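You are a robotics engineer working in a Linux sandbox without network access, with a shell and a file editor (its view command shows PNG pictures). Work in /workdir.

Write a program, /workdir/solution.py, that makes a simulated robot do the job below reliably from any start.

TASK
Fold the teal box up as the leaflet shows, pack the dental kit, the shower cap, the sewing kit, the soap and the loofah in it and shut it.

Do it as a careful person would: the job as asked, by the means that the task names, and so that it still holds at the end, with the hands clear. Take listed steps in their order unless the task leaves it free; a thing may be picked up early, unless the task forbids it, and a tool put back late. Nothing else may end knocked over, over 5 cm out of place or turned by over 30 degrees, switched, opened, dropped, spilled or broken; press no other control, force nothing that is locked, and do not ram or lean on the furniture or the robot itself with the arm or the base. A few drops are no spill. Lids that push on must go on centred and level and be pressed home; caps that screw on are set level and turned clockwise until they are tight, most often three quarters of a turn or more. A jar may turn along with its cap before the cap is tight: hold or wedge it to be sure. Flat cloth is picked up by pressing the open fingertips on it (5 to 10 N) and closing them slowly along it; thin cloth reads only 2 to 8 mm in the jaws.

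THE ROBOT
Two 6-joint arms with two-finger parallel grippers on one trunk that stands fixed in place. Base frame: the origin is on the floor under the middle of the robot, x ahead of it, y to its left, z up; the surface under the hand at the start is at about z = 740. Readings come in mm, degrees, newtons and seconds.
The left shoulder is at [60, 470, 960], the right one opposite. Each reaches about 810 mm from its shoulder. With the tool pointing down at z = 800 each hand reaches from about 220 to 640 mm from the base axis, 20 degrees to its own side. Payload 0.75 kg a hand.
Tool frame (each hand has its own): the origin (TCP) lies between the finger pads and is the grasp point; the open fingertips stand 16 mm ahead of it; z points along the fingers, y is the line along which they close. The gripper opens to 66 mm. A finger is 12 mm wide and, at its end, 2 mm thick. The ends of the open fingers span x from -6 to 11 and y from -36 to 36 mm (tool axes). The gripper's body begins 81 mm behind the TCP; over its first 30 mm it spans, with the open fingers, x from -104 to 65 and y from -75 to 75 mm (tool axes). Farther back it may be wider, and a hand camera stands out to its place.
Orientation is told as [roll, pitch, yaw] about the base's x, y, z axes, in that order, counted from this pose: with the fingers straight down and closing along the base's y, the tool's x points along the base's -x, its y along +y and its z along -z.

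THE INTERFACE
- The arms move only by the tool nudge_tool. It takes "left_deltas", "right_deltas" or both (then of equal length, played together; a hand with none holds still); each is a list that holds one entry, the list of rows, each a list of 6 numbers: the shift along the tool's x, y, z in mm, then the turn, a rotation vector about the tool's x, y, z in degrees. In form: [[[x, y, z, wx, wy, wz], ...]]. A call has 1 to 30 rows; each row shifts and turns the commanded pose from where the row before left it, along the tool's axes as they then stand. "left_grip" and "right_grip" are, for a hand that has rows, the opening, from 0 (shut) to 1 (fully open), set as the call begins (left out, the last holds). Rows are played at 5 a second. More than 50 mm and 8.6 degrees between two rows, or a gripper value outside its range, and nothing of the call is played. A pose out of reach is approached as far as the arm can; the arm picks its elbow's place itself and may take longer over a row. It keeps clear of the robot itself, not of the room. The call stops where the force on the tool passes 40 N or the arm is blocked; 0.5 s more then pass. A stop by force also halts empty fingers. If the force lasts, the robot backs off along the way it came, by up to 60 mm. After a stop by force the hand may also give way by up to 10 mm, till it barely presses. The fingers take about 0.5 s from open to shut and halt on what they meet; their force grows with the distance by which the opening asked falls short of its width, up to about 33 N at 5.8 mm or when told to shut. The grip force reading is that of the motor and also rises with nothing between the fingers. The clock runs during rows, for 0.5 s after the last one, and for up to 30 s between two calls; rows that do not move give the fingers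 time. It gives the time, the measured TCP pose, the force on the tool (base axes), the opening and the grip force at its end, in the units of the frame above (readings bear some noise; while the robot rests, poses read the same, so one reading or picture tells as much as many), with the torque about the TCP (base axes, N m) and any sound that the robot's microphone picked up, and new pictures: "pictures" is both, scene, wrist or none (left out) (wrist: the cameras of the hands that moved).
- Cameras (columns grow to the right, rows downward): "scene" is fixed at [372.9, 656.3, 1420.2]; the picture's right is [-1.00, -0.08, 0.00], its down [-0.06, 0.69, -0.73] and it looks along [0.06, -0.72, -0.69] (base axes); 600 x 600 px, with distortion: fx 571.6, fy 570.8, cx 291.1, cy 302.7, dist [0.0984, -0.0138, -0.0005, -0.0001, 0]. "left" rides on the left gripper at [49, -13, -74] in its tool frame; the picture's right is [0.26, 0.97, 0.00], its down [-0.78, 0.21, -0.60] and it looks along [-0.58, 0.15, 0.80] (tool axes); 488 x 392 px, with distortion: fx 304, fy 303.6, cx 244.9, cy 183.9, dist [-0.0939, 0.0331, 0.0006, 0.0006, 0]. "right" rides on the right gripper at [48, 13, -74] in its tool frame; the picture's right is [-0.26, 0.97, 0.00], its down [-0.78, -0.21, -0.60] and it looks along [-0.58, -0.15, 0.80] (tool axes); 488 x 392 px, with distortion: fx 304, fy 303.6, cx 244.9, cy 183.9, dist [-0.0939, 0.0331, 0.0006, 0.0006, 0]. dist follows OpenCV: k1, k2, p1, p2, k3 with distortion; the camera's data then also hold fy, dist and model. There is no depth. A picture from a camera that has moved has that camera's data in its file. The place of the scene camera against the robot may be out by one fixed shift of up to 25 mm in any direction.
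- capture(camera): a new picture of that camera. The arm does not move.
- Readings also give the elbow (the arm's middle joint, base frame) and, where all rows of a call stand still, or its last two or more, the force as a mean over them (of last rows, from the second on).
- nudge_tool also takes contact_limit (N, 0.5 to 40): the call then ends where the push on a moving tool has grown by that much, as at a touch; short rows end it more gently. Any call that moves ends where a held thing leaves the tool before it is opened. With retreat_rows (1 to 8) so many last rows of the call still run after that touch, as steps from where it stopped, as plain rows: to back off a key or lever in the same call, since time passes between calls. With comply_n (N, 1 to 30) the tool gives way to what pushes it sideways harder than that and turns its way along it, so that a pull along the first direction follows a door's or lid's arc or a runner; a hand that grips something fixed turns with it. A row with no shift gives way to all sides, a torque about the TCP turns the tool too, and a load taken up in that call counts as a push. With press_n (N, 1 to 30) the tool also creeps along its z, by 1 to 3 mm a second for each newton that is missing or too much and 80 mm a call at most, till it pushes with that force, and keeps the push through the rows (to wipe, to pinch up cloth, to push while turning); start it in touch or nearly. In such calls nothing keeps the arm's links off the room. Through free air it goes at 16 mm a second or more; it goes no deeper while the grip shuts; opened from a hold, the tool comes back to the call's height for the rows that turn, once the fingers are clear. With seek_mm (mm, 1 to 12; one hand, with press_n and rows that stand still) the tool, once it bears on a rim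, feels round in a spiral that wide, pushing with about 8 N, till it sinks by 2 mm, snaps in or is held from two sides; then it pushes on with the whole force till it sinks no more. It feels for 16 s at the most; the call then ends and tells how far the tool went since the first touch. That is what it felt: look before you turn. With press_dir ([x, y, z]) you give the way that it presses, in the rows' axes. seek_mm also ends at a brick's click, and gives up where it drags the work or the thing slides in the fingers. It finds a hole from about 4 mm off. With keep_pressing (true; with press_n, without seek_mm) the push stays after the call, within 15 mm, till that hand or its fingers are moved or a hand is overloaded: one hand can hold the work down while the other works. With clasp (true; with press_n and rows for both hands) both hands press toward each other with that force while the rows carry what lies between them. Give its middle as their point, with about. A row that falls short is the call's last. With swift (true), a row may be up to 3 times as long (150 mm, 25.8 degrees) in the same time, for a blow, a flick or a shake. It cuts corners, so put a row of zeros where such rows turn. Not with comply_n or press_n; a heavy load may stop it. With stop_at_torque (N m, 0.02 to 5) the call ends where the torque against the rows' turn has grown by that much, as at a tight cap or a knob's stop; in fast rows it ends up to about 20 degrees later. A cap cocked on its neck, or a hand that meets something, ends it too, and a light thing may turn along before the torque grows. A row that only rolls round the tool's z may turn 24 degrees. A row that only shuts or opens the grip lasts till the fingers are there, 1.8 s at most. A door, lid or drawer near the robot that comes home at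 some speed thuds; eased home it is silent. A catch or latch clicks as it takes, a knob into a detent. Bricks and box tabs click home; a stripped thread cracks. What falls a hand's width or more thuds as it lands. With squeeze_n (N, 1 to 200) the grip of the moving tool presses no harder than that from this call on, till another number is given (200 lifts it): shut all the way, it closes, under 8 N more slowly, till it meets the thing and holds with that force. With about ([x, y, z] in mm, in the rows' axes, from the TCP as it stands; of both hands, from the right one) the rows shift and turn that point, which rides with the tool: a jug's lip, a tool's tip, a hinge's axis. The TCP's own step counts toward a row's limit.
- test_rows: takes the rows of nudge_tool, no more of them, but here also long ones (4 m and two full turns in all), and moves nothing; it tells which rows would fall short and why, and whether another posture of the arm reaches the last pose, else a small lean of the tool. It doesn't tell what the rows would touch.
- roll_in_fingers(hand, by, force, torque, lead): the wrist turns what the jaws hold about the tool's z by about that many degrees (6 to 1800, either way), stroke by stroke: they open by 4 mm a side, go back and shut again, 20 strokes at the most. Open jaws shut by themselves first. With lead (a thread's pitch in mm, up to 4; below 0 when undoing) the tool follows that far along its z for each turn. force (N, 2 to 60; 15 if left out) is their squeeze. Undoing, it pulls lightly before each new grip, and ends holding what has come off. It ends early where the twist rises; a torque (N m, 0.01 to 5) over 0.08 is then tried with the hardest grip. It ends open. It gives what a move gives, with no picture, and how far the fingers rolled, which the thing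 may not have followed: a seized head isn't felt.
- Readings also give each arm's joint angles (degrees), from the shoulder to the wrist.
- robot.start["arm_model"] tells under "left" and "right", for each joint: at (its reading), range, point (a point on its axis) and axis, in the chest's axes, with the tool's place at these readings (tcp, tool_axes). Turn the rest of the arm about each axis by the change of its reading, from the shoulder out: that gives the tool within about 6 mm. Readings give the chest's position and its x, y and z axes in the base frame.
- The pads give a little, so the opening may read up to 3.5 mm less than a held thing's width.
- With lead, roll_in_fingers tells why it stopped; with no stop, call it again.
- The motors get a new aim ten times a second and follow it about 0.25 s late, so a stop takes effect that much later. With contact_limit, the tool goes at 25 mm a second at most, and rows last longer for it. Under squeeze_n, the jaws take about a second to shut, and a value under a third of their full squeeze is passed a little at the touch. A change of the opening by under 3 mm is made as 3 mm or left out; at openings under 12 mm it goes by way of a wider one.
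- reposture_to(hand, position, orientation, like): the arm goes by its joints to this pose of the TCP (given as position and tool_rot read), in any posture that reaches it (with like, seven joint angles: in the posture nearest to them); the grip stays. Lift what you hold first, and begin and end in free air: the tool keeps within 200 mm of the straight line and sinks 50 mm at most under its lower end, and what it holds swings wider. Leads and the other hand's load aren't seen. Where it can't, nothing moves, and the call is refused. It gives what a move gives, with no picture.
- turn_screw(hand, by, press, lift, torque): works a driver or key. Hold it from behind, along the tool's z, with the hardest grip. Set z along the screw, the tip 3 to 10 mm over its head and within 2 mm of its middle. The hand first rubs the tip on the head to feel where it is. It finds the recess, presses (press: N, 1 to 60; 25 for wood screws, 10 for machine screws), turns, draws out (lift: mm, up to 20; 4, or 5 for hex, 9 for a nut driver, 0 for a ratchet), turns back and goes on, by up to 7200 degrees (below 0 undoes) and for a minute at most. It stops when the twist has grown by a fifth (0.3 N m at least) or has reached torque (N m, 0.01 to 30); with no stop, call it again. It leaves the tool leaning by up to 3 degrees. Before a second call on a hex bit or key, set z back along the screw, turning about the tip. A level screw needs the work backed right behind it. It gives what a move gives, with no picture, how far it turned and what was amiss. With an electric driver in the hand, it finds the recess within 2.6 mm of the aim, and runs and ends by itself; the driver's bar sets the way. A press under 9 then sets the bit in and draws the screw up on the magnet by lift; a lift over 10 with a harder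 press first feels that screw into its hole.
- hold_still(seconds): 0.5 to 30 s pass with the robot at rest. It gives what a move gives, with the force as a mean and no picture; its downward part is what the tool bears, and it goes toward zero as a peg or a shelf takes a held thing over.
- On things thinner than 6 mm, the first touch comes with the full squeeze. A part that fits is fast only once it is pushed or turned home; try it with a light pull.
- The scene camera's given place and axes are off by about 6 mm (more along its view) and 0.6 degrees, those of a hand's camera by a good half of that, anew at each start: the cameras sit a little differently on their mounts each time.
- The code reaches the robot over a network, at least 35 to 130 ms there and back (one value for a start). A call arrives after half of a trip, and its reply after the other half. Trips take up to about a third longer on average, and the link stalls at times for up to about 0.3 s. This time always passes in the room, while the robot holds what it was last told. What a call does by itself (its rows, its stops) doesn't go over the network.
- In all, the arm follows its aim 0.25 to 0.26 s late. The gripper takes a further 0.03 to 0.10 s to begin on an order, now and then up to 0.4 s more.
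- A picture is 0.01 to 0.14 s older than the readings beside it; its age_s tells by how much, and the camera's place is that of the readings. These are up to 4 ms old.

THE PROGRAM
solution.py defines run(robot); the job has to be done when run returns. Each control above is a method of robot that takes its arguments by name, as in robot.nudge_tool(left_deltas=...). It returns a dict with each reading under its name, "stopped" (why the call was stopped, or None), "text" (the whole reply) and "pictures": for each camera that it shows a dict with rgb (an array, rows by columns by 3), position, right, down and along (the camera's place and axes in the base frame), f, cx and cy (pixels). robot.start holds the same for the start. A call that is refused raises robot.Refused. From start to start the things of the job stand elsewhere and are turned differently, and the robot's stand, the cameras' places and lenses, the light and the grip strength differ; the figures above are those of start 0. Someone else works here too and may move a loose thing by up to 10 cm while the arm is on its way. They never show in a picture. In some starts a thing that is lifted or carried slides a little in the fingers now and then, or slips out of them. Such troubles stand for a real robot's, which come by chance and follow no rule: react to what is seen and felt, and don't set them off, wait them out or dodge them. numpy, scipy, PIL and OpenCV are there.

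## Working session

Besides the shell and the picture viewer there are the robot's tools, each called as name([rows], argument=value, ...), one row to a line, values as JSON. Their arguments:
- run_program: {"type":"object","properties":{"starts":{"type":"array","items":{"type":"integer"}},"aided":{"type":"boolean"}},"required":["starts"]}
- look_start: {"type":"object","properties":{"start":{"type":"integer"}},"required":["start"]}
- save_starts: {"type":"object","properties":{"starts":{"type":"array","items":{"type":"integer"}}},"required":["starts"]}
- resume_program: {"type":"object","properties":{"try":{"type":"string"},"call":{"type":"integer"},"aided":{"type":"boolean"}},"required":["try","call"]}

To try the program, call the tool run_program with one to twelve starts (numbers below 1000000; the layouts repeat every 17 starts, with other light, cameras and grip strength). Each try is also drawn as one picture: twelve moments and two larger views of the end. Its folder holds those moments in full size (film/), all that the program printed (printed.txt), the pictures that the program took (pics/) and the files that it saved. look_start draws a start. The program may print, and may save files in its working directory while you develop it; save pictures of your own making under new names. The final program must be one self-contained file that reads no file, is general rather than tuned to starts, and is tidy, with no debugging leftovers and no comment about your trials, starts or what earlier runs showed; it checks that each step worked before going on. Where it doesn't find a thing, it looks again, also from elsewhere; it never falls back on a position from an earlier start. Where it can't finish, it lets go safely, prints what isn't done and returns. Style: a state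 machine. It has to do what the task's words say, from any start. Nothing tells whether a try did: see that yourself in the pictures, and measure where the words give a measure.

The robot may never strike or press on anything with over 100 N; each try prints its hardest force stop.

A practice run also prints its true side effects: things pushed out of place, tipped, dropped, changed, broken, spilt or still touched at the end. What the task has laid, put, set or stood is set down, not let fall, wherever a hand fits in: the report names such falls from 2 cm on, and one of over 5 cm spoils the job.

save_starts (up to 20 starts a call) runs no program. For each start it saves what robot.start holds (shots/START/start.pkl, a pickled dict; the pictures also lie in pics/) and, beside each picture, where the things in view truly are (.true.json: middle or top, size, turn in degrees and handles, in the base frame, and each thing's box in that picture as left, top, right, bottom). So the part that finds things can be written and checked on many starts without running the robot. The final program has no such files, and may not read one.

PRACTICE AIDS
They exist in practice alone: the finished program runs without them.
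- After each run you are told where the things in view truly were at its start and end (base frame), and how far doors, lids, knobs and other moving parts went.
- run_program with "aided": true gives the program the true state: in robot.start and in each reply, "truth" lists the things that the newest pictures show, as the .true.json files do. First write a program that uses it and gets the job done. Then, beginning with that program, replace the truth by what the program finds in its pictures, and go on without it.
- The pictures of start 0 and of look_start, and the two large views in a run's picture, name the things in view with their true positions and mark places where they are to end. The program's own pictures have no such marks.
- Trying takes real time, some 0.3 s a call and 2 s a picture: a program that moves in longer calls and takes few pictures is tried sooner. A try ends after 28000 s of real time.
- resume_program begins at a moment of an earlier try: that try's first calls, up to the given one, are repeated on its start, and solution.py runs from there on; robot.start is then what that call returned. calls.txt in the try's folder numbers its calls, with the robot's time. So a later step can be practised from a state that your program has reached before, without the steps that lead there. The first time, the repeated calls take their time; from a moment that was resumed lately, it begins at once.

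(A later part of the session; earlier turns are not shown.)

```bash
cd /workdir && cat src/p1_geometry.py src/p2_shapes.py
```

```text
"""Folds the teal mailer box, packs the five sundries into it and shuts it.

Lengths are in mm, angles in degrees, forces in N. Poses are 4x4 matrices.
"""
import contextlib
import copy
import itertools
from collections import Counter, namedtuple

import cv2
import numpy as np
from scipy.ndimage import map_coordinates
from scipy.sparse import csgraph, csr_matrix
from scipy.spatial import cKDTree
from scipy.spatial.transform import Rotation

TABLE = 740.0
HANDS = ('left', 'right')
OTHER = {'left': 'right', 'right': 'left'}


class Failed(Exception):
    """A step did not work out."""


class Hopeless(Failed):
    """Trying again would not help."""


class Blocked(Failed):
    """A move was stopped or fell short."""


# ------------------------------------------------------------------ geometry

inv = np.linalg.inv


def sind(a):
    return np.sin(np.radians(a))


def cosd(a):
    return np.cos(np.radians(a))


def atand(y, x):
    return np.degrees(np.arctan2(y, x))


def wrap(a):
    return (a + 180) % 360 - 180


def norm(v):
    return np.sqrt(np.einsum('...i,...i', v, v))


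def grid(*axes):
    return np.stack(np.meshgrid(*axes, indexing='ij'), -1).reshape(-1, len(axes)).astype(float)


def rot(axis, deg):
    """A turn, or an array of them, about 'x', 'y' or 'z'."""
    i, j = {'x': (1, 2), 'y': (2, 0), 'z': (0, 1)}[axis]
    M = np.zeros(np.shape(deg) + (4, 4)) + np.eye(4)
    M[..., i, i] = M[..., j, j] = cosd(deg)
    M[..., j, i] = sind(deg)
    M[..., i, j] = -M[..., j, i]
    return M


def shift(x=0., y=0., z=0.):
    """A shift, or an array of them."""
    M = np.zeros(np.broadcast(x, y, z).shape + (4, 4)) + np.eye(4)
    M[..., 0, 3], M[..., 1, 3], M[..., 2, 3] = x, y, z
    return M


def rigid(position, axes):
    M = shift(*position)
    M[:3, :3] = axes
    return M


def twist(v):
    """The pose made of a shift and a rotation vector."""
    return rigid(v[:3], Rotation.from_rotvec(v[3:6], degrees=True).as_matrix())


def untwist(M):
    return np.r_[M[:3, 3], Rotation.from_matrix(M[:3, :3]).as_rotvec(degrees=True)]


def apply(M, points):
    """Points taken through a pose, or through each of an array of poses."""
    return np.asarray(points, float) @ np.swapaxes(M[..., :3, :3], -1, -2) + (M[..., None, :3, 3] if M.ndim > 2 else M[:3, 3])


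def line(A, B, mm=25., deg=6., least=1):
    """Poses from A (left out) to B in equal steps."""
    d = untwist(inv(A) @ B)
    n = max(least, int(np.ceil(max(norm(d[:3]) / mm, norm(d[3:]) / deg) - 1e-9)))
    return [A @ twist(d * (i + 1) / n) for i in range(n)]


def gap(balls, blocks):
    """The least distance between balls (centres, radii) and blocks (pose, half sizes)."""
    centres, radii = balls
    least = np.full(centres.shape[:-2], 99.)
    for pose, half in blocks:
        d = abs((centres - pose[:3, 3]) @ pose[:3, :3]) - half
        deepest = np.maximum(np.maximum(d[..., 0], d[..., 1]), d[..., 2])
        least = np.minimum(least, (np.where(deepest < 0, deepest, norm(np.maximum(d, 0))) - radii).min(-1))
    return least


# ------------------------------------------------------------------ the arms

SHOULDER = {'left': np.array([60., 470, 960]), 'right': np.array([60., -470, 960])}
UPPER_ARM, FOREARM, HAND, ELBOW_SET = 305.9, 300.0, 199.7, 11.3
TIP, OPEN = 16.0, 66.0
DOWN = np.diag([-1., 1., -1., 1.])
DECK = (shift(-328, 0, 336), np.array([500., 1000, 500]))
COLUMN = (shift(z=500), np.array([80., 80, 500]))
BODY = [DECK] + [(shift(*at[:2], 900), np.array([110., 110, 250])) for at in SHOULDER.values()]
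TABLE_TOP = (shift(z=TABLE - 500), np.array([2000., 2000, 500]))


def mirrored(balls, middle):
    return np.r_[balls, np.multiply(balls, [1, -1, 1, 1]), middle].astype(float)


# Balls (x, y, z, radius in the tool frame) over the hull that the robot keeps clear of itself.
HULL = mirrored([[0, 35, 3, 11], [15, 55, -13, 0], [24, 56, -45, 5], [-25, 55, -39, 3], [27, 69, -77, 0], [-17, 69, -74, 5],
                 [-3, 73, -91, 8], [0, 28, -90, 8], [0, 42, -35, 12], [54, 21, -84, 6]],
                [[-96, 0, -115, 21], [-60, 0, -125, 14], [-25, 0, -141, 11], [0, 0, -125, 20], [2, 0, -166, 34], [1, 0, -206, 30]])


def hand_balls(opening):
    """Balls over the hand itself at this opening."""
    w = opening / 2
    return mirrored([[0, w + 2, 7, 7], [0, w + 4, -12, 11], [0, w + 8, -35, 17], [0, w + 12, -58, 23], [0, 60, -90, 17],
                     [0, 28, -92, 18], [46, 13, -88, 19]],
                    [[-86, 0, -120, 28], [-45, 0, -125, 22], [0, 0, -125, 38], [0, 0, -165, 36], [0, 0, -205, 42]])


def placed(balls, M):
    return apply(M, balls[:, :3]), balls[:, 3]


def solve(hand, M):
    """Joint angles, elbow and wrist for tool poses."""
    wrist = M[..., :3, 3] - HAND * M[..., :3, 2]
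    w = wrist - SHOULDER[hand]
    head = np.arctan2(w[..., 1], w[..., 0])
    bend = np.arccos(np.clip((norm(w) ** 2 - UPPER_ARM ** 2 - FOREARM ** 2) / (2 * UPPER_ARM * FOREARM), -1, 1))
    up = np.arctan2(norm(w[..., :2]), w[..., 2]) - np.arctan2(FOREARM * np.sin(bend), UPPER_ARM + FOREARM * np.cos(bend))
    c, s = np.cos(head)[..., None], np.sin(head)[..., None]
    elbow = SHOULDER[hand] + UPPER_ARM * np.concatenate([np.sin(up)[..., None] * c, np.sin(up)[..., None] * s, np.cos(up)[..., None]], -1)
    out, Y = c * M[..., 0, :3] + s * M[..., 1, :3], c * M[..., 1, :3] - s * M[..., 0, :3]
    c, s = np.cos(up + bend)[..., None], np.sin(up + bend)[..., None]
    X, Z = c * out - s * M[..., 2, :3], s * out + c * M[..., 2, :3]
    q = np.stack([head, up, bend, np.arctan2(Y[..., 2], X[..., 2]), np.arccos(np.clip(Z[..., 2], -1, 1)), np.arctan2(Z[..., 1], -Z[..., 0])], -1)
    return np.degrees(q) + [0, -ELBOW_SET, ELBOW_SET, 0, 0, 0], elbow, wrist


def ik(hand, M):
    return solve(hand, M)[0]


def links(hand, q):
    """The frames of waist, elbow, forearm, wrist and tool at these joint angles."""
    q = np.moveaxis(np.asarray(q, float), -1, 0)
    waist = shift(*SHOULDER[hand]) @ rot('z', q[0])
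    elbow = waist @ rot('y', q[1] + ELBOW_SET) @ shift(z=UPPER_ARM)
    fore = elbow @ rot('y', q[2] - ELBOW_SET) @ shift(z=FOREARM) @ rot('z', q[3])
    wrist = fore @ rot('y', q[4])
    return waist, elbow, fore, wrist, wrist @ rot('z', q[5]) @ shift(z=HAND)


def fk(hand, q):
    return links(hand, q)[-1]


def arm_balls(hand, M, balls=HULL):
    """Balls over hand, forearm and upper arm."""
    _, elbow, wrist = solve(hand, M)
    t = np.arange(1, 7)[:, None] / 6
    fore = wrist[..., None, :] + t * (elbow - wrist)[..., None, :]
    upper = elbow[..., None, :] + t[:4] * (SHOULDER[hand] - elbow)[..., None, :]
    return np.concatenate([apply(M, balls[:, :3]), fore, upper], -2), np.r_[balls[:, 3], [33] * 5, 48, [38] * 4]


def reach(hand, M, offsets, sunk=0):
    """The room (about mm) left to the ends of the joints and to the robot's body.

    The joints are off by the offsets, and the command of a hand that presses is sunk below its pose.
    """
    q, _, wrist = solve(hand, M)
    q, span = q - offsets, norm(wrist - SHOULDER[hand])
    joints = np.minimum.reduce([596 - span, span - 170, 3 * (67.5 - q[..., 1]), 3 * (150 - abs(q[..., 3])),
                                3 * (121 - q[..., 4]), 3 * (q[..., 4] - 12), 3 * (167 - abs(q[..., 5]))])
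    body = np.array(gap(placed(HULL, shift(z=-sunk) @ M), BODY) + 8)
    near = (joints > -10) & (body > 0) & (body < 60)
    body[near] = np.minimum(body[near], gap(placed(HULL, shift(z=-sunk) @ fk(hand, q[near])), BODY))
    return np.minimum(joints + 10, body)


def unbroken(hand, paths):
    """Whether the joints can follow these paths without a jump."""
    return (abs(np.diff(ik(hand, paths), axis=-2)) < 90).all((-1, -2))


def apart(first, second):
    """The room between two sets of balls, less what the robot keeps between its arms."""
    (A, a), (B, b) = first, second
    return (norm(A[..., :, None, :] - B[..., None, :, :]) - a[:, None] - b).min((-1, -2)) - 10
# ------------------------------------------------------------------ the things

class Shape:
    """Convex slabs on hinges. Each part: (parent, hinge point and heading, outline when all lie flat).

    A state holds x, y, z, yaw, the tilt about the first hinge, and one angle for each hinged part.
    """

    def __init__(self, paint, thick, parts):
        self.paint, self.thick, self.names = paint, thick, list(parts)
        self.parents = [self.names.index(p) if p else None for p, _, _ in parts.values()]
        self.hinges = np.array([shift(x, y, thick / 2) @ rot('z', a) for _, (x, y, a), _ in parts.values()])
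        self.unhinge = inv(self.hinges)
        self.outlines = [cv2.convexHull(np.float32(o))[:, 0].astype(float) for _, _, o in parts.values()]
        self.sides = np.zeros((len(parts), max(map(len, self.outlines)), 3))
        rim = []
        for k, outline in enumerate(self.outlines):
            for i, (a, b) in enumerate(zip(outline, np.roll(outline, -1, 0))):
                length = norm(b - a)
                out = np.array([b[1] - a[1], a[0] - b[0]]) / length
                self.sides[k, i] = *out, -out @ a
                n = int((length - 4) / min(8, np.ptp(outline, axis=0).max() / 12))
                rim += [[k, *(a + (b - a) * t), z, *out, 0] for t in (np.arange(n) + 1) / (n + 1) for z in (0, thick)]
        rim = np.array(rim)
        self.part, self.rim, self.outward = rim[:, 0].astype(int), rim[:, 1:4], rim[:, 4:]

    def index(self, name):
        """Where a state holds this value or the angle of this part."""
        return (['x', 'y', 'z', 'yaw', 'tilt'] + self.names[1:]).index(name)

    def state(self, base=None, **values):
        s = np.r_[0, 0, TABLE, np.zeros(len(self.names) + 1)] if base is None else base.copy()
        for name, value in values.items():
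            s[self.index(name)] = value
        return s

    def modes(self, **sigmas):
        """Ways in which a state may be off, each by its own amount."""
        return [self.state(0 * self.state(), **{name: sigma}) for name, sigma in sigmas.items()]

    def frames(self, state):
        """For each part, the pose that takes it from the flat pattern to its place."""
        F = self.hinges @ rot('y', -state[4:]) @ self.unhinge
        F[0] = stand(state) @ F[0]
        for k, parent in enumerate(self.parents[1:], 1):
            F[k] = F[parent] @ F[k]
        return F

    def crease(self, state, name):
        """The frame of a part's crease: on the parent's lower face, x across it and out, z up."""
        k = self.names.index(name)
        return self.frames(state)[self.parents[k]] @ self.hinges[k] @ shift(z=-self.thick / 2)

    def blocks(self, state, skip=()):
        return [(F @ shift(*(o.min(0) + o.max(0)) / 2, self.thick / 2), np.r_[np.ptp(o, axis=0), self.thick] / 2)
                for F, o, name in zip(self.frames(state), self.outlines, self.names) if name not in skip]

    def bears(self, state, point):
        """Whether a point lies over the first part."""
        return (abs(apply(inv(stand(state)), point)[:2]) < self.outlines[0].max(0)).all()

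    def rim_points(self, frames):
        return np.einsum('nij,nj->ni', frames[self.part, :3, :3], self.rim) + frames[self.part, :3, 3]

    def covers(self, frames, eye, rays, within=np.inf):
        """Which of the rays from the eye meet the shape, within so many of their lengths."""
        start = np.einsum('kji,kj->ki', frames[:, :3, :3], eye - frames[:, :3, 3])[:, None]
        way = rays @ frames[:, :3, :3]
        far = (self.thick / 2 - start[..., 2:]) / (way[..., 2:] + 1e-12)
        hit = start + far * way
        hit[..., 2] = 1
        return (((hit @ np.swapaxes(self.sides, 1, 2)).max(-1) <= 0) & (far[..., 0] > 0) & (far[..., 0] < within)).any(0)

    def silhouette(self, frames, eye):
        """The rim points at which the eye sees the paint end: their numbers, and the way out across the line of sight."""
        R, points = frames[self.part, :3, :3], self.rim_points(frames)
        side, face = np.einsum('nij,nj->ni', R, self.outward), R[..., 2] * np.sign(self.rim[:, 2:] - 1e-3)
        sight = points - eye
        n = np.flatnonzero((sight * face).sum(1) <= 0)
        out = across(np.cross(side[n], face[n]), sight[n], side[n])
        free = ~self.covers(frames, eye, sight[n] + 4 * out)
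        return n[free], out[free]


def across(edges, sight, sides):
    """Unit vectors square to edges and to the lines of sight, toward the given sides."""
    out = np.cross(edges, sight)
    return out * (np.sign((out * sides).sum(1)) / (norm(out) + 1e-9))[:, None]


def stand(state):
    """The frame of a thing's footprint."""
    return shift(*state[:3]) @ rot('z', state[3])


def carried(state, old, new):
    """A state that goes along with another thing's move on the table."""
    return np.r_[apply(stand(new) @ inv(stand(old)), state[:3])[:2], state[2], state[3] + new[3] - old[3], state[4:]]


def offset(first, second):
    """About how far (mm) two states of a thing lie from one another."""
    return norm((first - second)[[0, 1, 3]] * [1, 1, 2])


def unplaced(state):
    """A state in the frame of its own footprint."""
    return np.r_[np.zeros(4), state[4:]]


def span(x, y0, y1, x1=None):
    """An outline from y0 to y1 that reaches x to both sides (x1 at the far end)."""
    return [(-x, y0), (x, y0), (x1 or x, y1), (-(x1 or x), y1)]


class Cuboid(Shape):
    def __init__(self, paint, length, width, height):
        super().__init__(paint, height, {'body': (None, (0, 0, 0), span(length / 2, -width / 2, width / 2))})
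        self.size = np.array([length, width, height], float)

    def silhouette(self, frames, eye):
        """The foot of the sides that the eye sees and, since these may lie in shadow, the whole rim of the top."""
        sight, side = self.rim_points(frames) - eye, self.outward @ frames[0, :3, :3].T
        n = np.flatnonzero((self.rim[:, 2] > 0) | ((sight * side).sum(1) < 0))
        return n, across(np.cross(side[n], [0, 0, 1]), sight[n], side[n])


def blank():
    """The box's pattern: x to the right, y toward the lid, the origin under the middle of the base."""
    parts = {'base': (None, (0, 86.5, -90), span(101.5, -86.5, 86.5)),
             'front': ('base', (0, -86.5, -90), span(101.5, -86.5, -137.6)),
             'top': ('front', (0, -137.6, -90), span(98.5, -137.6, -144.4)),
             'inner': ('top', (0, -144.4, -90), span(98.5, -144.4, -194.3, 96.5)),
             'back': ('base', (0, 86.5, 90), span(101.5, 86.5, 137.6)),
             'lid': ('back', (0, 137.6, 90), span(97.5, 137.6, 300.7)),
             'flap': ('lid', (0, 300.7, 90), span(92, 300.7, 344, 80))}
    for name, s in (('right', 1), ('left', -1)):
        parts[name] = ('base', (101.5 * s, 0, 90 - 90 * s), [(x * s, y) for x in (101.5, 153) for y in (-83, 83)])
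        for end, e in (('front', -1), ('back', 1)):
            outline = ((104.5, 83), (151, 83), (151, 122), (141, 143), (104.5, 143))
            parts[f'{name}_{end}_ear'] = (name, (101.5 * s, 83 * e, 90 * e), [(x * s, y * e) for x, y in outline])
        outline = ((97, 143), (105, 144), (118, 156), (131, 173), (140.3, 190), (140.3, 277), (97, 294.5))
        parts[f'{name}_wing'] = ('lid', (97 * s, 233, 90 - 90 * s), [(x * s, y) for x, y in outline])
    return Shape(Paint(183, 22, .22, False), 3., parts)


def bends(state, locked):
    """The ways in which the creases of the box in this state may be off."""
    bent = {name: 8 for name in BOX.names[1:]
            if name not in locked and abs(state[BOX.index(name.split('_')[0] if 'ear' in name else name)]) > 5}
    linked = []
    if 20 < state[BOX.index('top')] + state[BOX.index('inner')] < 140:
        linked.append(BOX.modes(top=15, inner=-15))
    if state[4]:
        linked.append(BOX.modes(tilt=bent.pop('back', 8), back=8))
    elif 'back' in bent:
        bent.setdefault('lid', 3)
    return BOX.modes(**bent) + list(map(sum, linked))


# A hue, how far it may be off, the least saturation, and whether it is a small glossy pack's.
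Paint = namedtuple('Paint', 'hue slack saturation glossy', defaults=[True])

BOX = blank()
BOARD = Cuboid(None, 180, 240, 8)
ITEMS = {'dental kit': Cuboid(Paint(219, 16, .3), 150, 28, 20),
         'shower cap': Cuboid(Paint(346, 22, .2), 50, 46, 20),
         'sewing kit': Cuboid(Paint(270, 25, .2), 56, 40, 17),
         'soap': Cuboid(Paint(103, 30, .22), 54, 40, 19),
         'loofah': Cuboid(Paint(30, 14, .55), 56, 38, 22)}

# The leaflet's face, with points on it that lie in its teal drawings and between them.
LEAFLET_FACE = shift(y=-96.5) @ rot('x', 60)
LEAFLET_PAINT = Paint(165, 42, .1, False)
LEAFLET_INK = [(x + d, y) for x, y in ((-101, 48), (101, 30), (101, 62), (-152, 142), (-54, 130), (52, 126), (152, 143),
                                       (-152, 218), (-52, 227), (52, 226), (152, 228)) for d in (-14, 14)]
LEAFLET_PAPER = [(x, y) for x in (-180, -25, 40, 170) for y in (25, 70)] + [(x, y) for x in (-100, 0, 100) for y in (115, 190, 280)]


DESK = np.array([415., 700.])


def walls(pose, distances):
    """Blocks for walls round a point, at a distance for each heading."""
    return [(pose @ rot('z', heading) @ shift(far + 500), np.array([500., 2000, 2000])) for heading, far in distances.items()]


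def leaflet_blocks(pose, slack):
    return [(pose @ LEAFLET_FACE @ shift(y=150), np.array([210., 150, 0]) + slack),
            (pose @ shift(y=55, z=130), np.array([210., 42, 130]) + slack)]
```

```bash
cd /workdir && cat src/p4_motion.py src/p5_strokes.py
```

```text
# ------------------------------------------------------------------ moving

MID = (0, 0, TIP)
NO_LOAD = (0, 0, 0, *MID)
LEEWAYS = (22, 13, 6)


class Arm:
    """Turns wanted true tool poses and pushes into commands for soft joints with friction."""
    FRICTION = np.array([.17, .71, .48, .2, .23, .19])
    SAG = np.array([0, -.16, -.07, -.3, -.5, 0])
    STIFFNESS = np.radians([90, 255, 250, 45, 70, 20]) * 1000

    def __init__(self, name, reading):
        self.name = name
        self.offsets = np.zeros(6)
        self.opening = OPEN
        self.read(reading)
        self.restart()
        self.command = self.setpoint(self.aim, self.load)

    def read(self, reading):
        turn = Rotation.from_euler('xyz', reading[self.name + '_tool_rot'], degrees=True).as_matrix()
        self.reported = rigid(reading[self.name + '_position'], turn) @ DOWN
        self.q = ik(self.name, self.reported)
        self.width = reading[self.name + '_gripper_width']
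        self.force = np.linalg.norm(reading[self.name + '_wrist_force'])

    def restart(self):
        """After a stop the robot goes on from where it is, and makes up for most of its sag."""
        self.command, self.sure = fk(self.name, self.q + .62 * self.give(self.q, np.array(NO_LOAD))), False
        self.aim = self.pose()
        self.bias = np.zeros(3)
        self.way = np.zeros(6)
        self.load = np.array(NO_LOAD, float)
        self.last = self.q.copy()

    def pose(self):
        return fk(self.name, self.q + self.offsets)

    def error(self):
        return self.pose()[:3, 3] - self.aim[:3, 3]

    def trim(self):
        """Makes up for the error that the tool has in free air."""
        self.bias = self.bias - np.clip(self.error(), -6, 6)

    def give(self, q, load):
        """How far the joints yield to the arm's weight and to a load (force, point in the tool frame) that it pushes with."""
        waist, elbow, fore, wrist, tool = links(self.name, q)
        points = np.array([F[:3, 3] for F in (waist, waist, elbow, fore, fore, fore)])
        axes = np.array([F[:3, k] for F, k in ((waist, 2), (waist, 1), (waist, 1), (fore, 2), (fore, 1), (tool, 2))])
        masses = ((points[0] + points[2]) / 2, .8, 2), ((points[2] + points[3]) / 2, .7, 3), (points[3] + tool[:3, :3] @ [-6, 0, 80], .8, 6)
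        weight = sum(kg * np.cross(at - points, [0, 0, -9.81e-3]) * (np.arange(6) < n)[:, None] for at, kg, n in masses)
        return np.cross(axes, apply(tool, load[3:]) - points) @ load[:3] / self.STIFFNESS + self.SAG * (weight * axes).sum(1)

    def setpoint(self, M, load):
        """The command that brings the tool to M while it pushes with a load."""
        q = ik(self.name, shift(*self.bias) @ M)
        give = self.give(q, load)
        q -= self.offsets
        moved = abs(q - self.last) > .06
        self.way = np.where(moved, np.sign(q - self.last), self.way)
        self.last = np.where(moved, q, self.last)
        return fk(self.name, q + give + self.FRICTION * self.way)

    def commands(self, path, load):
        """Commands along a path, over which the load changes evenly to the given one."""
        begin = self.load
        self.load = begin if load is None else np.array(load, float)
        out = [self.command]
        for i, M in enumerate(path):
            out += line(out[-1], self.setpoint(M, begin + (self.load - begin) * (i + 1) / len(path)), 49, 8.5)
        self.aim = path[-1]
        return out[1:]


def route(hand, A, B, room, wanted):
    """Rows from A to B that keep room(poses) at the wanted mm, or at what the ends have; None if there are none."""
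    rng = np.random.default_rng(0)
    t = np.linspace(0, 1, 25)[:, None]
    lifts = np.array([0, 40, 90, 150, 220])[:, None] * np.linspace(0, 1, 7)
    up, down = ik(hand, shift(z=lifts) @ A), ik(hand, shift(z=lifts[:, ::-1]) @ B)
    swerves = np.r_[np.zeros((1, 6)), rng.normal(size=(40, 6)) * [16, 12, 12, 20, 15, 30] * rng.uniform(.3, 1.3, (40, 1))]
    tries = np.array([np.r_[u[:-1], u[-1] + t * (d[0] - u[-1]) + np.sin(np.pi * t) * s, d[1:]] for u, d in zip(up, down) for s in swerves])
    poses = fk(hand, tries)
    turn = np.degrees(np.arccos(np.clip((np.einsum('...ij,...ij', poses[:, 1:, :3, :3], poses[:, :-1, :3, :3]) - 1) / 2, -1, 1)))
    rows = np.cumsum(np.c_[np.zeros(len(tries)), np.maximum(norm(np.diff(poses[..., :3, 3], axis=1)) / 42, turn / 7.6) + 1e-6], 1)
    first, last = room(np.array([A, B]))
    need = np.minimum(wanted, np.minimum(first + 3 * rows, last + 3 * (rows[:, -1:] - rows)) - 2)
    for batch in np.split(np.argsort(rows[:, -1]), [2, 12, 50]):
        for k in batch[(room(poses[batch]) >= need[batch]).all(1)][:1]:
            at = np.linspace(0, rows[k, -1], int(rows[k, -1]) + 2)[1:]
            return list(fk(hand, np.column_stack([np.interp(at, rows[k], q) for q in tries[k].T])))


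class Hands:
    """Both arms, with the cameras."""

    def __init__(self, robot):
        self.robot = robot
        self.arm = {h: Arm(h, robot.start) for h in HANDS}
        self.cargo = {h: np.zeros((0, 4)) for h in HANDS}
        self.clicks = 0
        self.take(robot.start)
        self.mount = {v.camera: v.mount for v in self.views if v.camera in HANDS}

    def take(self, reply):
        self.clicks += reply['text'].count('click')
        if 'left_position' in reply:
            self.readings = reply
            for arm in self.arm.values():
                arm.read(reply)
        self.views = [View(c, p, self.arm.get(c)) for c, p in (reply.get('pictures') or {}).items()]
        return reply

    def capture(self, *cameras):
        views = []
        for camera in cameras:
            self.take(self.robot.capture(camera=camera))
            views += self.views
        return views

    def laden(self, hand):
        return len(self.cargo[hand]) > 0 and self.arm[hand].width > 10

    def settle(self, hand):
        """Rows are relative, and stops change the robot's command; in free air a move by the joints sets it anew."""
        arm = self.arm[hand]
        if arm.sure and norm(arm.error()) < 5:
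            return
        turn = Rotation.from_matrix((arm.command @ DOWN)[:3, :3]).as_euler('xyz', degrees=True)
        with contextlib.suppress(self.robot.Refused):
            self.take(self.robot.reposture_to(hand=hand, position=arm.command[:3, 3].tolist(), orientation=turn.tolist(),
                                              like=self.readings[hand + '_joint angles']))
            arm.sure = True

    def move(self, paths, loads={}, grips={}, **options):
        """Plays a path for each given hand; raises Blocked where the robot stops."""
        commands = {h: self.arm[h].commands(path, loads.get(h)) for h, path in paths.items()}
        n = max(map(len, commands.values()))
        for i in range(0, n, 30):
            args = {k: v for k, v in options.items() if v is not None}
            for h, c in commands.items():
                arm = self.arm[h]
                c = [arm.command] + (c + c[-1:] * (n - len(c)))[i:i + 30]
                args[h + '_deltas'] = [[untwist(inv(A) @ B).tolist() for A, B in zip(c, c[1:])]]
                arm.command = c[-1]
                if grips.get(h) is not None:
                    args[h + '_grip'] = grips[h] / OPEN
                    arm.opening = grips[h]
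            reply = self.take(self.robot.nudge_tool(**args))
            if reply['stopped'] or 'out of reach' in reply['text']:
                for h in HANDS:
                    if reply['stopped'] or h + ' hand out of reach' in reply['text']:
                        self.arm[h].restart()
                raise Blocked(reply['stopped'] or 'out of reach')
        return reply

    def go(self, hand, *goals, mm=25., deg=6., least=1, load=None, grip=None, **options):
        """Takes one hand through some poses in straight lines."""
        path = [self.arm[hand].aim]
        for goal in goals:
            path += line(path[-1], goal, mm, deg, least)
        return self.move({hand: path[1:]}, {hand: load}, {hand: grip}, **options)

    def stay(self, hand, rows, **options):
        return self.go(hand, self.arm[hand].aim, least=rows, **options)

    def room(self, hand, poses, blocks, other=None, opening=OPEN):
        """How far (mm) a hand at these poses keeps from its limits, the blocks and the other arm."""
        balls = arm_balls(hand, poses, np.r_[hand_balls(opening), self.cargo[hand]])
        room = np.minimum(reach(hand, poses, self.arm[hand].offsets) + 8, gap(balls, blocks + [TABLE_TOP]))
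        if other is not None:
            room = np.minimum(room, apart(arm_balls(hand, poses), arm_balls(OTHER[hand], other)) - 6)
        return room

    def rest(self, hand, blocks):
        """A pose on the hand's own side, out of the other's way."""
        x, y, z, spin = grid((270, 330, 400), (260, 340, 420, 500), (930, 1000), range(0, 360, 30)).T
        poses = shift(x, y * np.sign(SHOULDER[hand][1]), z) @ rot('z', spin) @ DOWN
        return poses[np.argmax(np.minimum(self.room(hand, poses, blocks), 40) + y / 30 - self.effort(hand, poses) / 4)]

    def travel(self, goals, blocks, grips={}):
        """Takes one hand or both through free air to their goals, by way of their rests if need be."""
        if self.cross(goals, blocks, grips):
            return
        for h in goals:
            self.cross({h: self.rest(h, blocks)}, blocks, {})
        if not any(self.cross(goals, blocks, grips, wanted) for wanted in LEEWAYS):
            raise Failed('no free way for the ' + ' and '.join(goals) + ' hand')

    def cross(self, goals, blocks, grips, wanted=LEEWAYS[0]):
        """Moves the hands together if they can, else in turn; tells whether there was a way."""
        now = {h: self.arm[h].aim for h in HANDS}
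        opening = {h: max(self.arm[h].opening, grips.get(h, 0)) for h in HANDS}

        def way(h, other):
            if other is None or apart(arm_balls(h, goals[h]), arm_balls(OTHER[h], other)) > 8:
                return route(h, now[h], goals[h], lambda poses: self.room(h, poses, blocks, other, opening[h]), wanted)

        def plans():
            if len(goals) == 2:
                paths = {h: way(h, None) for h in HANDS}
                if all(paths.values()):
                    n = max(map(len, paths.values()))
                    balls = [arm_balls(h, np.array(p + p[-1:] * (n - len(p)))) for h, p in paths.items()]
                    room = apart(*balls)
                    if room.min() >= min(35, room[0] - 1, room[-1] - 1):
                        yield [paths]
                for h, g in OTHER.items():
                    yield [{h: way(h, now[g])}, {g: way(g, goals[h])}]
            else:
                yield [{h: way(h, now[OTHER[h]]) for h in goals}]

        for plan in plans():
            if all(all(paths.values()) for paths in plan):
                for h in goals:
                    self.arm[h].bias = np.zeros(3)
                for paths in plan:
                    self.move({h: p + p[-1:] for h, p in paths.items()}, dict.fromkeys(paths, NO_LOAD), grips)
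                    for h in paths:
                        self.settle(h)
                return True
        return False

    def outlooks(self, hand, target, distances):
        """Tool poses from which the hand's camera looks down at a point."""
        heading, lean, spin, distance = grid(range(0, 360, 45), (8, 25, 42), range(0, 360, 30), distances).T
        M = rot('z', heading) @ rot('y', lean) @ rot('z', spin) @ DOWN
        camera = M @ self.mount[hand]
        M[:, :3, 3] = target - camera[:, :3, 3] - distance[:, None] * camera[:, :3, 2]
        return M[camera[:, 2, 2] < -.55]

    def effort(self, hand, poses):
        """About how many rows it takes to get to these poses."""
        arm = self.arm[hand]
        return (abs(ik(hand, poses) - ik(hand, arm.aim)) / [5, 5, 6, 9, 8, 8]).max(-1)
# ------------------------------------------------------------------ the folds
# A stroke is given in the frame of a crease: u across it and out, v along it, w up.

OUTER, INNER = (0, OPEN / 2, TIP), (0, -OPEN / 2 - 1, TIP)
ACROSS = rigid((0, 0, 0), [[0, 1, 0], [1, 0, 0], [0, 0, -1]])
ROLL = 16

# The hand goes through the poses while its point pushes with the force; then it does what the duty names.
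Move = namedtuple('Move', 'poses force point grip mm rows duty')


def move(*poses, force=(0, 0, 0), point=OUTER, grip=None, mm=6, rows=1, duty=None):
    return Move(poses, np.array(force, float), np.array(point, float), grip, mm, rows, duty)


def pad(u, v, w, lean=0, roll=0, yaw=0, point=OUTER):
    """The tool pose that has this point of a finger at u, v, w, with the jaws across the crease."""
    return shift(u, v, w) @ rot('z', yaw) @ rot('x', roll) @ rot('y', lean) @ ACROSS @ shift(*-np.array(point, float))


def at_rest(angle):
    """The angle to which a crease springs back from this one."""
    return .585 * angle - 4.5


def corner(s):
    """The corner of the fingertip that has got under the card."""
    return 6 * s, OPEN / 2, TIP - 12 * sind(ROLL)


def on_edge(u, w, lean, s):
    return pad(u, 12.5 * s, w, lean, -ROLL * s, 10 * s, corner(s))


def on_face(r, angle, s, lean=7):
    lean, roll = np.interp(angle, (105, 165), (lean, max(25, lean + 8))), np.interp(angle, (105, 165), (ROLL, 10))
    return pad(r * cosd(angle) + 1.5 * sind(angle), 6 * s, 1.5 + r * sind(angle) - 1.5 * cosd(angle), lean, -roll * s)


def get_under(length, s, push, lean=7):
    """One corner of a fingertip lifts the card's edge by friction, and the other walks in under it."""
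    first, u, w = (-6 * s, OPEN / 2, TIP), length - push / 4, 12 * sind(ROLL)

    def at(u, w, roll, yaw=-10):
        return pad(u, 0, w, lean, roll * s, yaw * s, first)

    return [move(at(length + 12, 45, 3), grip=OPEN),
            move(at(length + 8, 12, 3), mm=9, duty='aim'),
            move(at(length + 7, 0, 3), mm=4),
            move(force=(0, 0, -6), point=first, rows=2, duty='feel'),
            move(at(length + 7, 2, 3), at(length + 1, -.5, 3), point=first, mm=2),
            move(at(u, 0, 3), force=(-push, 0, -4), point=first, mm=2, rows=3, duty='edge'),
            move(at(u, w / 2, -ROLL / 2), force=(-push, 0, -3), point=first, duty='stay low'),
            move(at(u, w, -ROLL), force=(-push, 0, -3), point=first, duty='stay low'),
            move(at(u, w, -ROLL, 0), on_edge(u, w + 1, lean, s), force=(-push, 0, 0), point=corner(s), mm=25, duty='rise')]


def lift(length, start, s, push, lean):
    """Raises a panel by its edge from where it rests to 55 degrees."""
    def at(angle, out=0):
        return on_edge((length - 2) * cosd(angle) + 1.5 * sind(angle) + out, length * sind(angle), lean + min(8, angle / 1.5), s)

    first = np.degrees(5 / length)
    if start < first:
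        moves = get_under(length, s, push, lean)
    else:
        below = max(min(start, 55) - 2 * first, first / 2)
        moves = [move(shift(z=55) @ at(below, 12), grip=OPEN), move(at(below, 12), mm=12)]
    angles = [a for a in (2 * first, 3.2 * first, 25, 35, 45, 55) if a > min(start, 54)]
    return moves + [move(*map(at, angles), force=(-.8 * push, 0, 0), point=corner(s), mm=length / 13)]


def bend(length, r, start, top, press, s, lean):
    """Folds a short panel over to the top angle, so that it springs back to about upright."""
    moves = lift(length, start, s, 10, lean)
    for angles, force in (((78,), (-5, 0, -1)), ((95, 115), (-6, 0, -3)), ((130, 145), (-4, 0, -6)), ((160, 176), (-1, 0, -press))):
        if angles[0] < top:
            moves.append(move(*[on_face(r, min(a, top), s, lean) for a in angles], force=force))
    last = moves[-1]
    back = [on_face(r, a, s, lean) for a in (150, 125, 100, 80, 60) if at_rest(top) - 30 < a < top]
    return moves + [move(force=last.force, rows=10, duty='gauge'), move(*back, mm=10), move(shift(z=60) @ back[-1], mm=25)]


def twist_ear(start, turn, tilt):
    """Pinches an ear by its upper edge and twists it far round; u, v, w are those of its upright hinge."""
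    def at(angle, w=38):
        return rot('z', angle * turn) @ pad(0, 40 * turn, w, roll=tilt * turn, point=MID)

    start = min(start + 15, 80) if start > 10 else -20
    return [move(at(start, 85), grip=60 if start < 60 else 36),
            move(at(start, 62), mm=9, duty='aim'),
            move(at(start), mm=9),
            move(grip=0, rows=3, duty='pinched'),
            move(*map(at, np.linspace(start, 168, 12)[1:]), mm=25),
            move(rows=8, duty='pinched'),
            move(*map(at, np.linspace(168, 90, 6)[1:]), mm=25),
            move(grip=30, rows=2),
            move(at(90, 95), mm=25)]


def raise_front(front, turn, s):
    """Breaks the double crease at the top of the front wall, then raises the wall."""
    def at(u, w, lean):
        return pad(u, 6 * s, w, lean, -8 * s)

    if turn > 25:
        u = max(51 * cosd(front) + 57 * cosd(front + turn), 56) + 14
        moves = [move(at(u, 90, 8), grip=OPEN), move(at(u, 22, 8), at(62, 30, 5), mm=10)]
    else:
        moves = get_under(107.7, s, 7) + [
            move(on_edge(105, 13, 10, s), on_edge(102, 26, 15, s), on_edge(96, 40, 15, s), force=(-7, 0, 0), point=corner(s), mm=5),
            move(on_edge(88, 50, 13, s), on_edge(77, 53, 10, s), on_edge(66, 47, 5, s), force=(-7, 0, -2), point=corner(s), mm=5)]
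    return moves + [move(at(55, 37, 0), at(33, 32, 4), force=(-6, 0, -2), mm=5),
                    move(force=(-5, 0, -2), rows=3),
                    move(at(50, 35, 6), at(74, 28, 12), at(68, 12, 20), mm=9),
                    move(at(58, 4, 22), force=(-5, 0, -1), mm=5),
                    move(at(56, 9, 22), at(53, 17, 22), force=(-7, 0, 3), mm=5),
                    move(at(48, 29, 22), at(40, 39, 22), at(27, 49, 22), force=(-7, 0, -1.5), mm=5),
                    move(at(50, 40, 18), at(66, 28, 12), mm=12),
                    move(at(70, 110, 12), mm=25)]


def roll_over(front, roll):
    """One finger holds the front wall upright while the other rolls the inner wall over the ears and into the slots."""
    def outer(u, w, lean, opening):
        return pad(u, 0, w, lean, roll, point=(0, opening / 2, TIP))

    def under(angle):
        r = np.interp(angle, (20, 85), (46, 41))
        return outer(r * cosd(angle), 1.5 + r * sind(angle), np.interp(angle, (10, 85), (20, 42)), OPEN)

    def astride(opening, w, lean=0, u=1.5, force=(0, 0, 0), **options):
        return move(outer(u, w, lean, max(opening, 10)), grip=opening, force=force, point=MID, **options)

    start = np.clip(front - 12, 8, 50)
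    clear = under(start) @ shift(y=9)
    return [move(clear @ shift(z=-85), grip=OPEN),
            move(clear @ shift(z=-55), mm=10, duty='aim'),
            move(clear, mm=12),
            move(*map(under, np.linspace(start, 85, 7)), force=(-5, 0, 0)),
            *[astride(opening, 42, 42, 3, (-5, 0, -1)) for opening in (59, 52, 45, 39)],
            astride(39, 43, 24, 2, (-4, 0, -2)),
            astride(39, 37, 4, force=(-2, 0, -6)),
            astride(32, 30, force=(-2, 0, -8), rows=3),
            astride(32, 5, force=(-2, 0, -7), mm=4),
            astride(22, 5, force=(-1, 0, -4), rows=3),
            astride(13, 5, force=(0, 0, -3), rows=3),
            astride(0, 5, rows=3),
            move(outer(1.5, 5, 7, 10), outer(1.5, 5, -10, 10), point=MID, grip=0, rows=6, duty='click'),
            move(rows=2, duty='gripped'),
            move(grip=30, rows=2),
            move(outer(1.5, 20, 0, 10), outer(1.5, 80, 0, 10), mm=20)]


def press_home(v, roll):
    """Presses the top of the front wall down until its tabs click."""
    def at(w):
        return pad(-7, v, w + 2 * abs(sind(roll)), 0, roll, 90, MID)

    return ([move(at(85), grip=0), move(at(65), mm=7, duty='aim'), move(at(55), mm=4)] +
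            [move(force=(0, 0, -n), point=MID, rows=4) for n in (12, 22)] + [move(at(65), mm=5), move(at(110), mm=25)])


def tip_up(start, lean, roll):
    """Bends the crease of the back wall, which is held flat, by pushing the tray over by its front wall."""
    def at(angle, out=0):
        return shift(*apply(rot('y', angle), (-175 - out, 0, 35))) @ pad(0, 0, 1.5, -np.interp(angle, (0, 90), (40, lean)), roll, point=MID)

    def push(*angles, force=8, **options):
        return move(*map(at, angles), force=apply(rot('y', angles[-1]), (force, 0, 0)), point=MID, **options)

    moves = [move(shift(z=60) @ at(start, 16), grip=0), move(at(start, 16), mm=12, duty='aim'), move(at(start), mm=4), push(start, rows=3)]
    moves += [push(a - 10, a, mm=11) for a in (15, 35, 55, 75, 92) if a > start + 10]
    return moves + [push(93, rows=8), push(85, 75, 65, force=6, mm=14), push(55, 45, force=4, mm=12),
                    move(at(45, 12), mm=4), move(shift(z=50) @ at(45, 30), mm=25)]


def shut_lid(back, lid, roll):
    """Draws the lid over by its far corner, squeezes the flap in behind the front wall and presses the lid home."""
    def on(back, lid, inset, lean=0, opening=OPEN):
        a = back + lid
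        u = 51.1 * cosd(back) + (163.1 - inset) * cosd(a) + 1.5 * sind(a)
        w = 1.5 + 51.1 * sind(back) + (163.1 - inset) * sind(a) - 1.5 * cosd(a)
        return pad(u, 0, w, lean, roll, point=(0, opening / 2 + 1, TIP))

    def hook(back, lid):
        return shift(z=-22) @ on(back, lid, 0) if back + lid < 90 else on(back, lid, 24)

    def tuck(angle, opening, force=(0, 0, 0), **options):
        angle = max(angle, back + lid)
        return move(on(87, angle - 87, 50, 149 - angle + .6 * (opening - 49), opening), grip=opening, force=force, point=MID, mm=4, **options)

    swing = [(b, l) for b, l in ((55, 3), (65, 7), (75, 10), (85, 12), (90, 22), (90, 34), (90, 43), (90, 52)) if b + l > back + lid]
    if swing:
        start = shift(10) @ hook(back, lid)
        moves = [move(shift(z=80) @ start, grip=OPEN), move(start, mm=15), move(*[hook(*k) for k in swing], force=(-1, 0, -.5), mm=16)]
    else:
        moves = [move(shift(z=70) @ on(back, lid, 50), grip=OPEN), move(shift(z=25) @ on(back, lid, 50), mm=12)]
    if back + lid < 170:
        moves += [tuck(145, OPEN, np.multiply((1.5, 0, -1.5), bool(swing)), duty='aim'),
                  tuck(148, 58, (4, 0, -2.5), rows=4),
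                  tuck(150, 49, (6, 0, -3.5), rows=4, duty='squeeze'),
                  tuck(154, 49, (6, 0, -3), rows=3, duty='squeeze'),
                  tuck(159, 49, (6, 0, -3), rows=3),
                  tuck(169, 49, (6, 0, -2), duty='sunk'),
                  tuck(170, OPEN, (0, 0, -1))]
    return moves + [move(on(87, 85, 50, 0), force=(0, 0, -1.5), mm=4, rows=3, duty='release'),
                    move(on(87, 88, 51, 5), force=(0, 0, -1.5), mm=4, rows=3, duty='stay low'),
                    move(on(87, 92.5, 52, 7), force=(0, 0, -1.5), mm=3),
                    move(force=(0, 0, -1.5), rows=20),
                    move(shift(z=8) @ on(87, 93, 52, 7), mm=4),
                    move(shift(z=90) @ on(87, 93, 52, 7), mm=25)]
```

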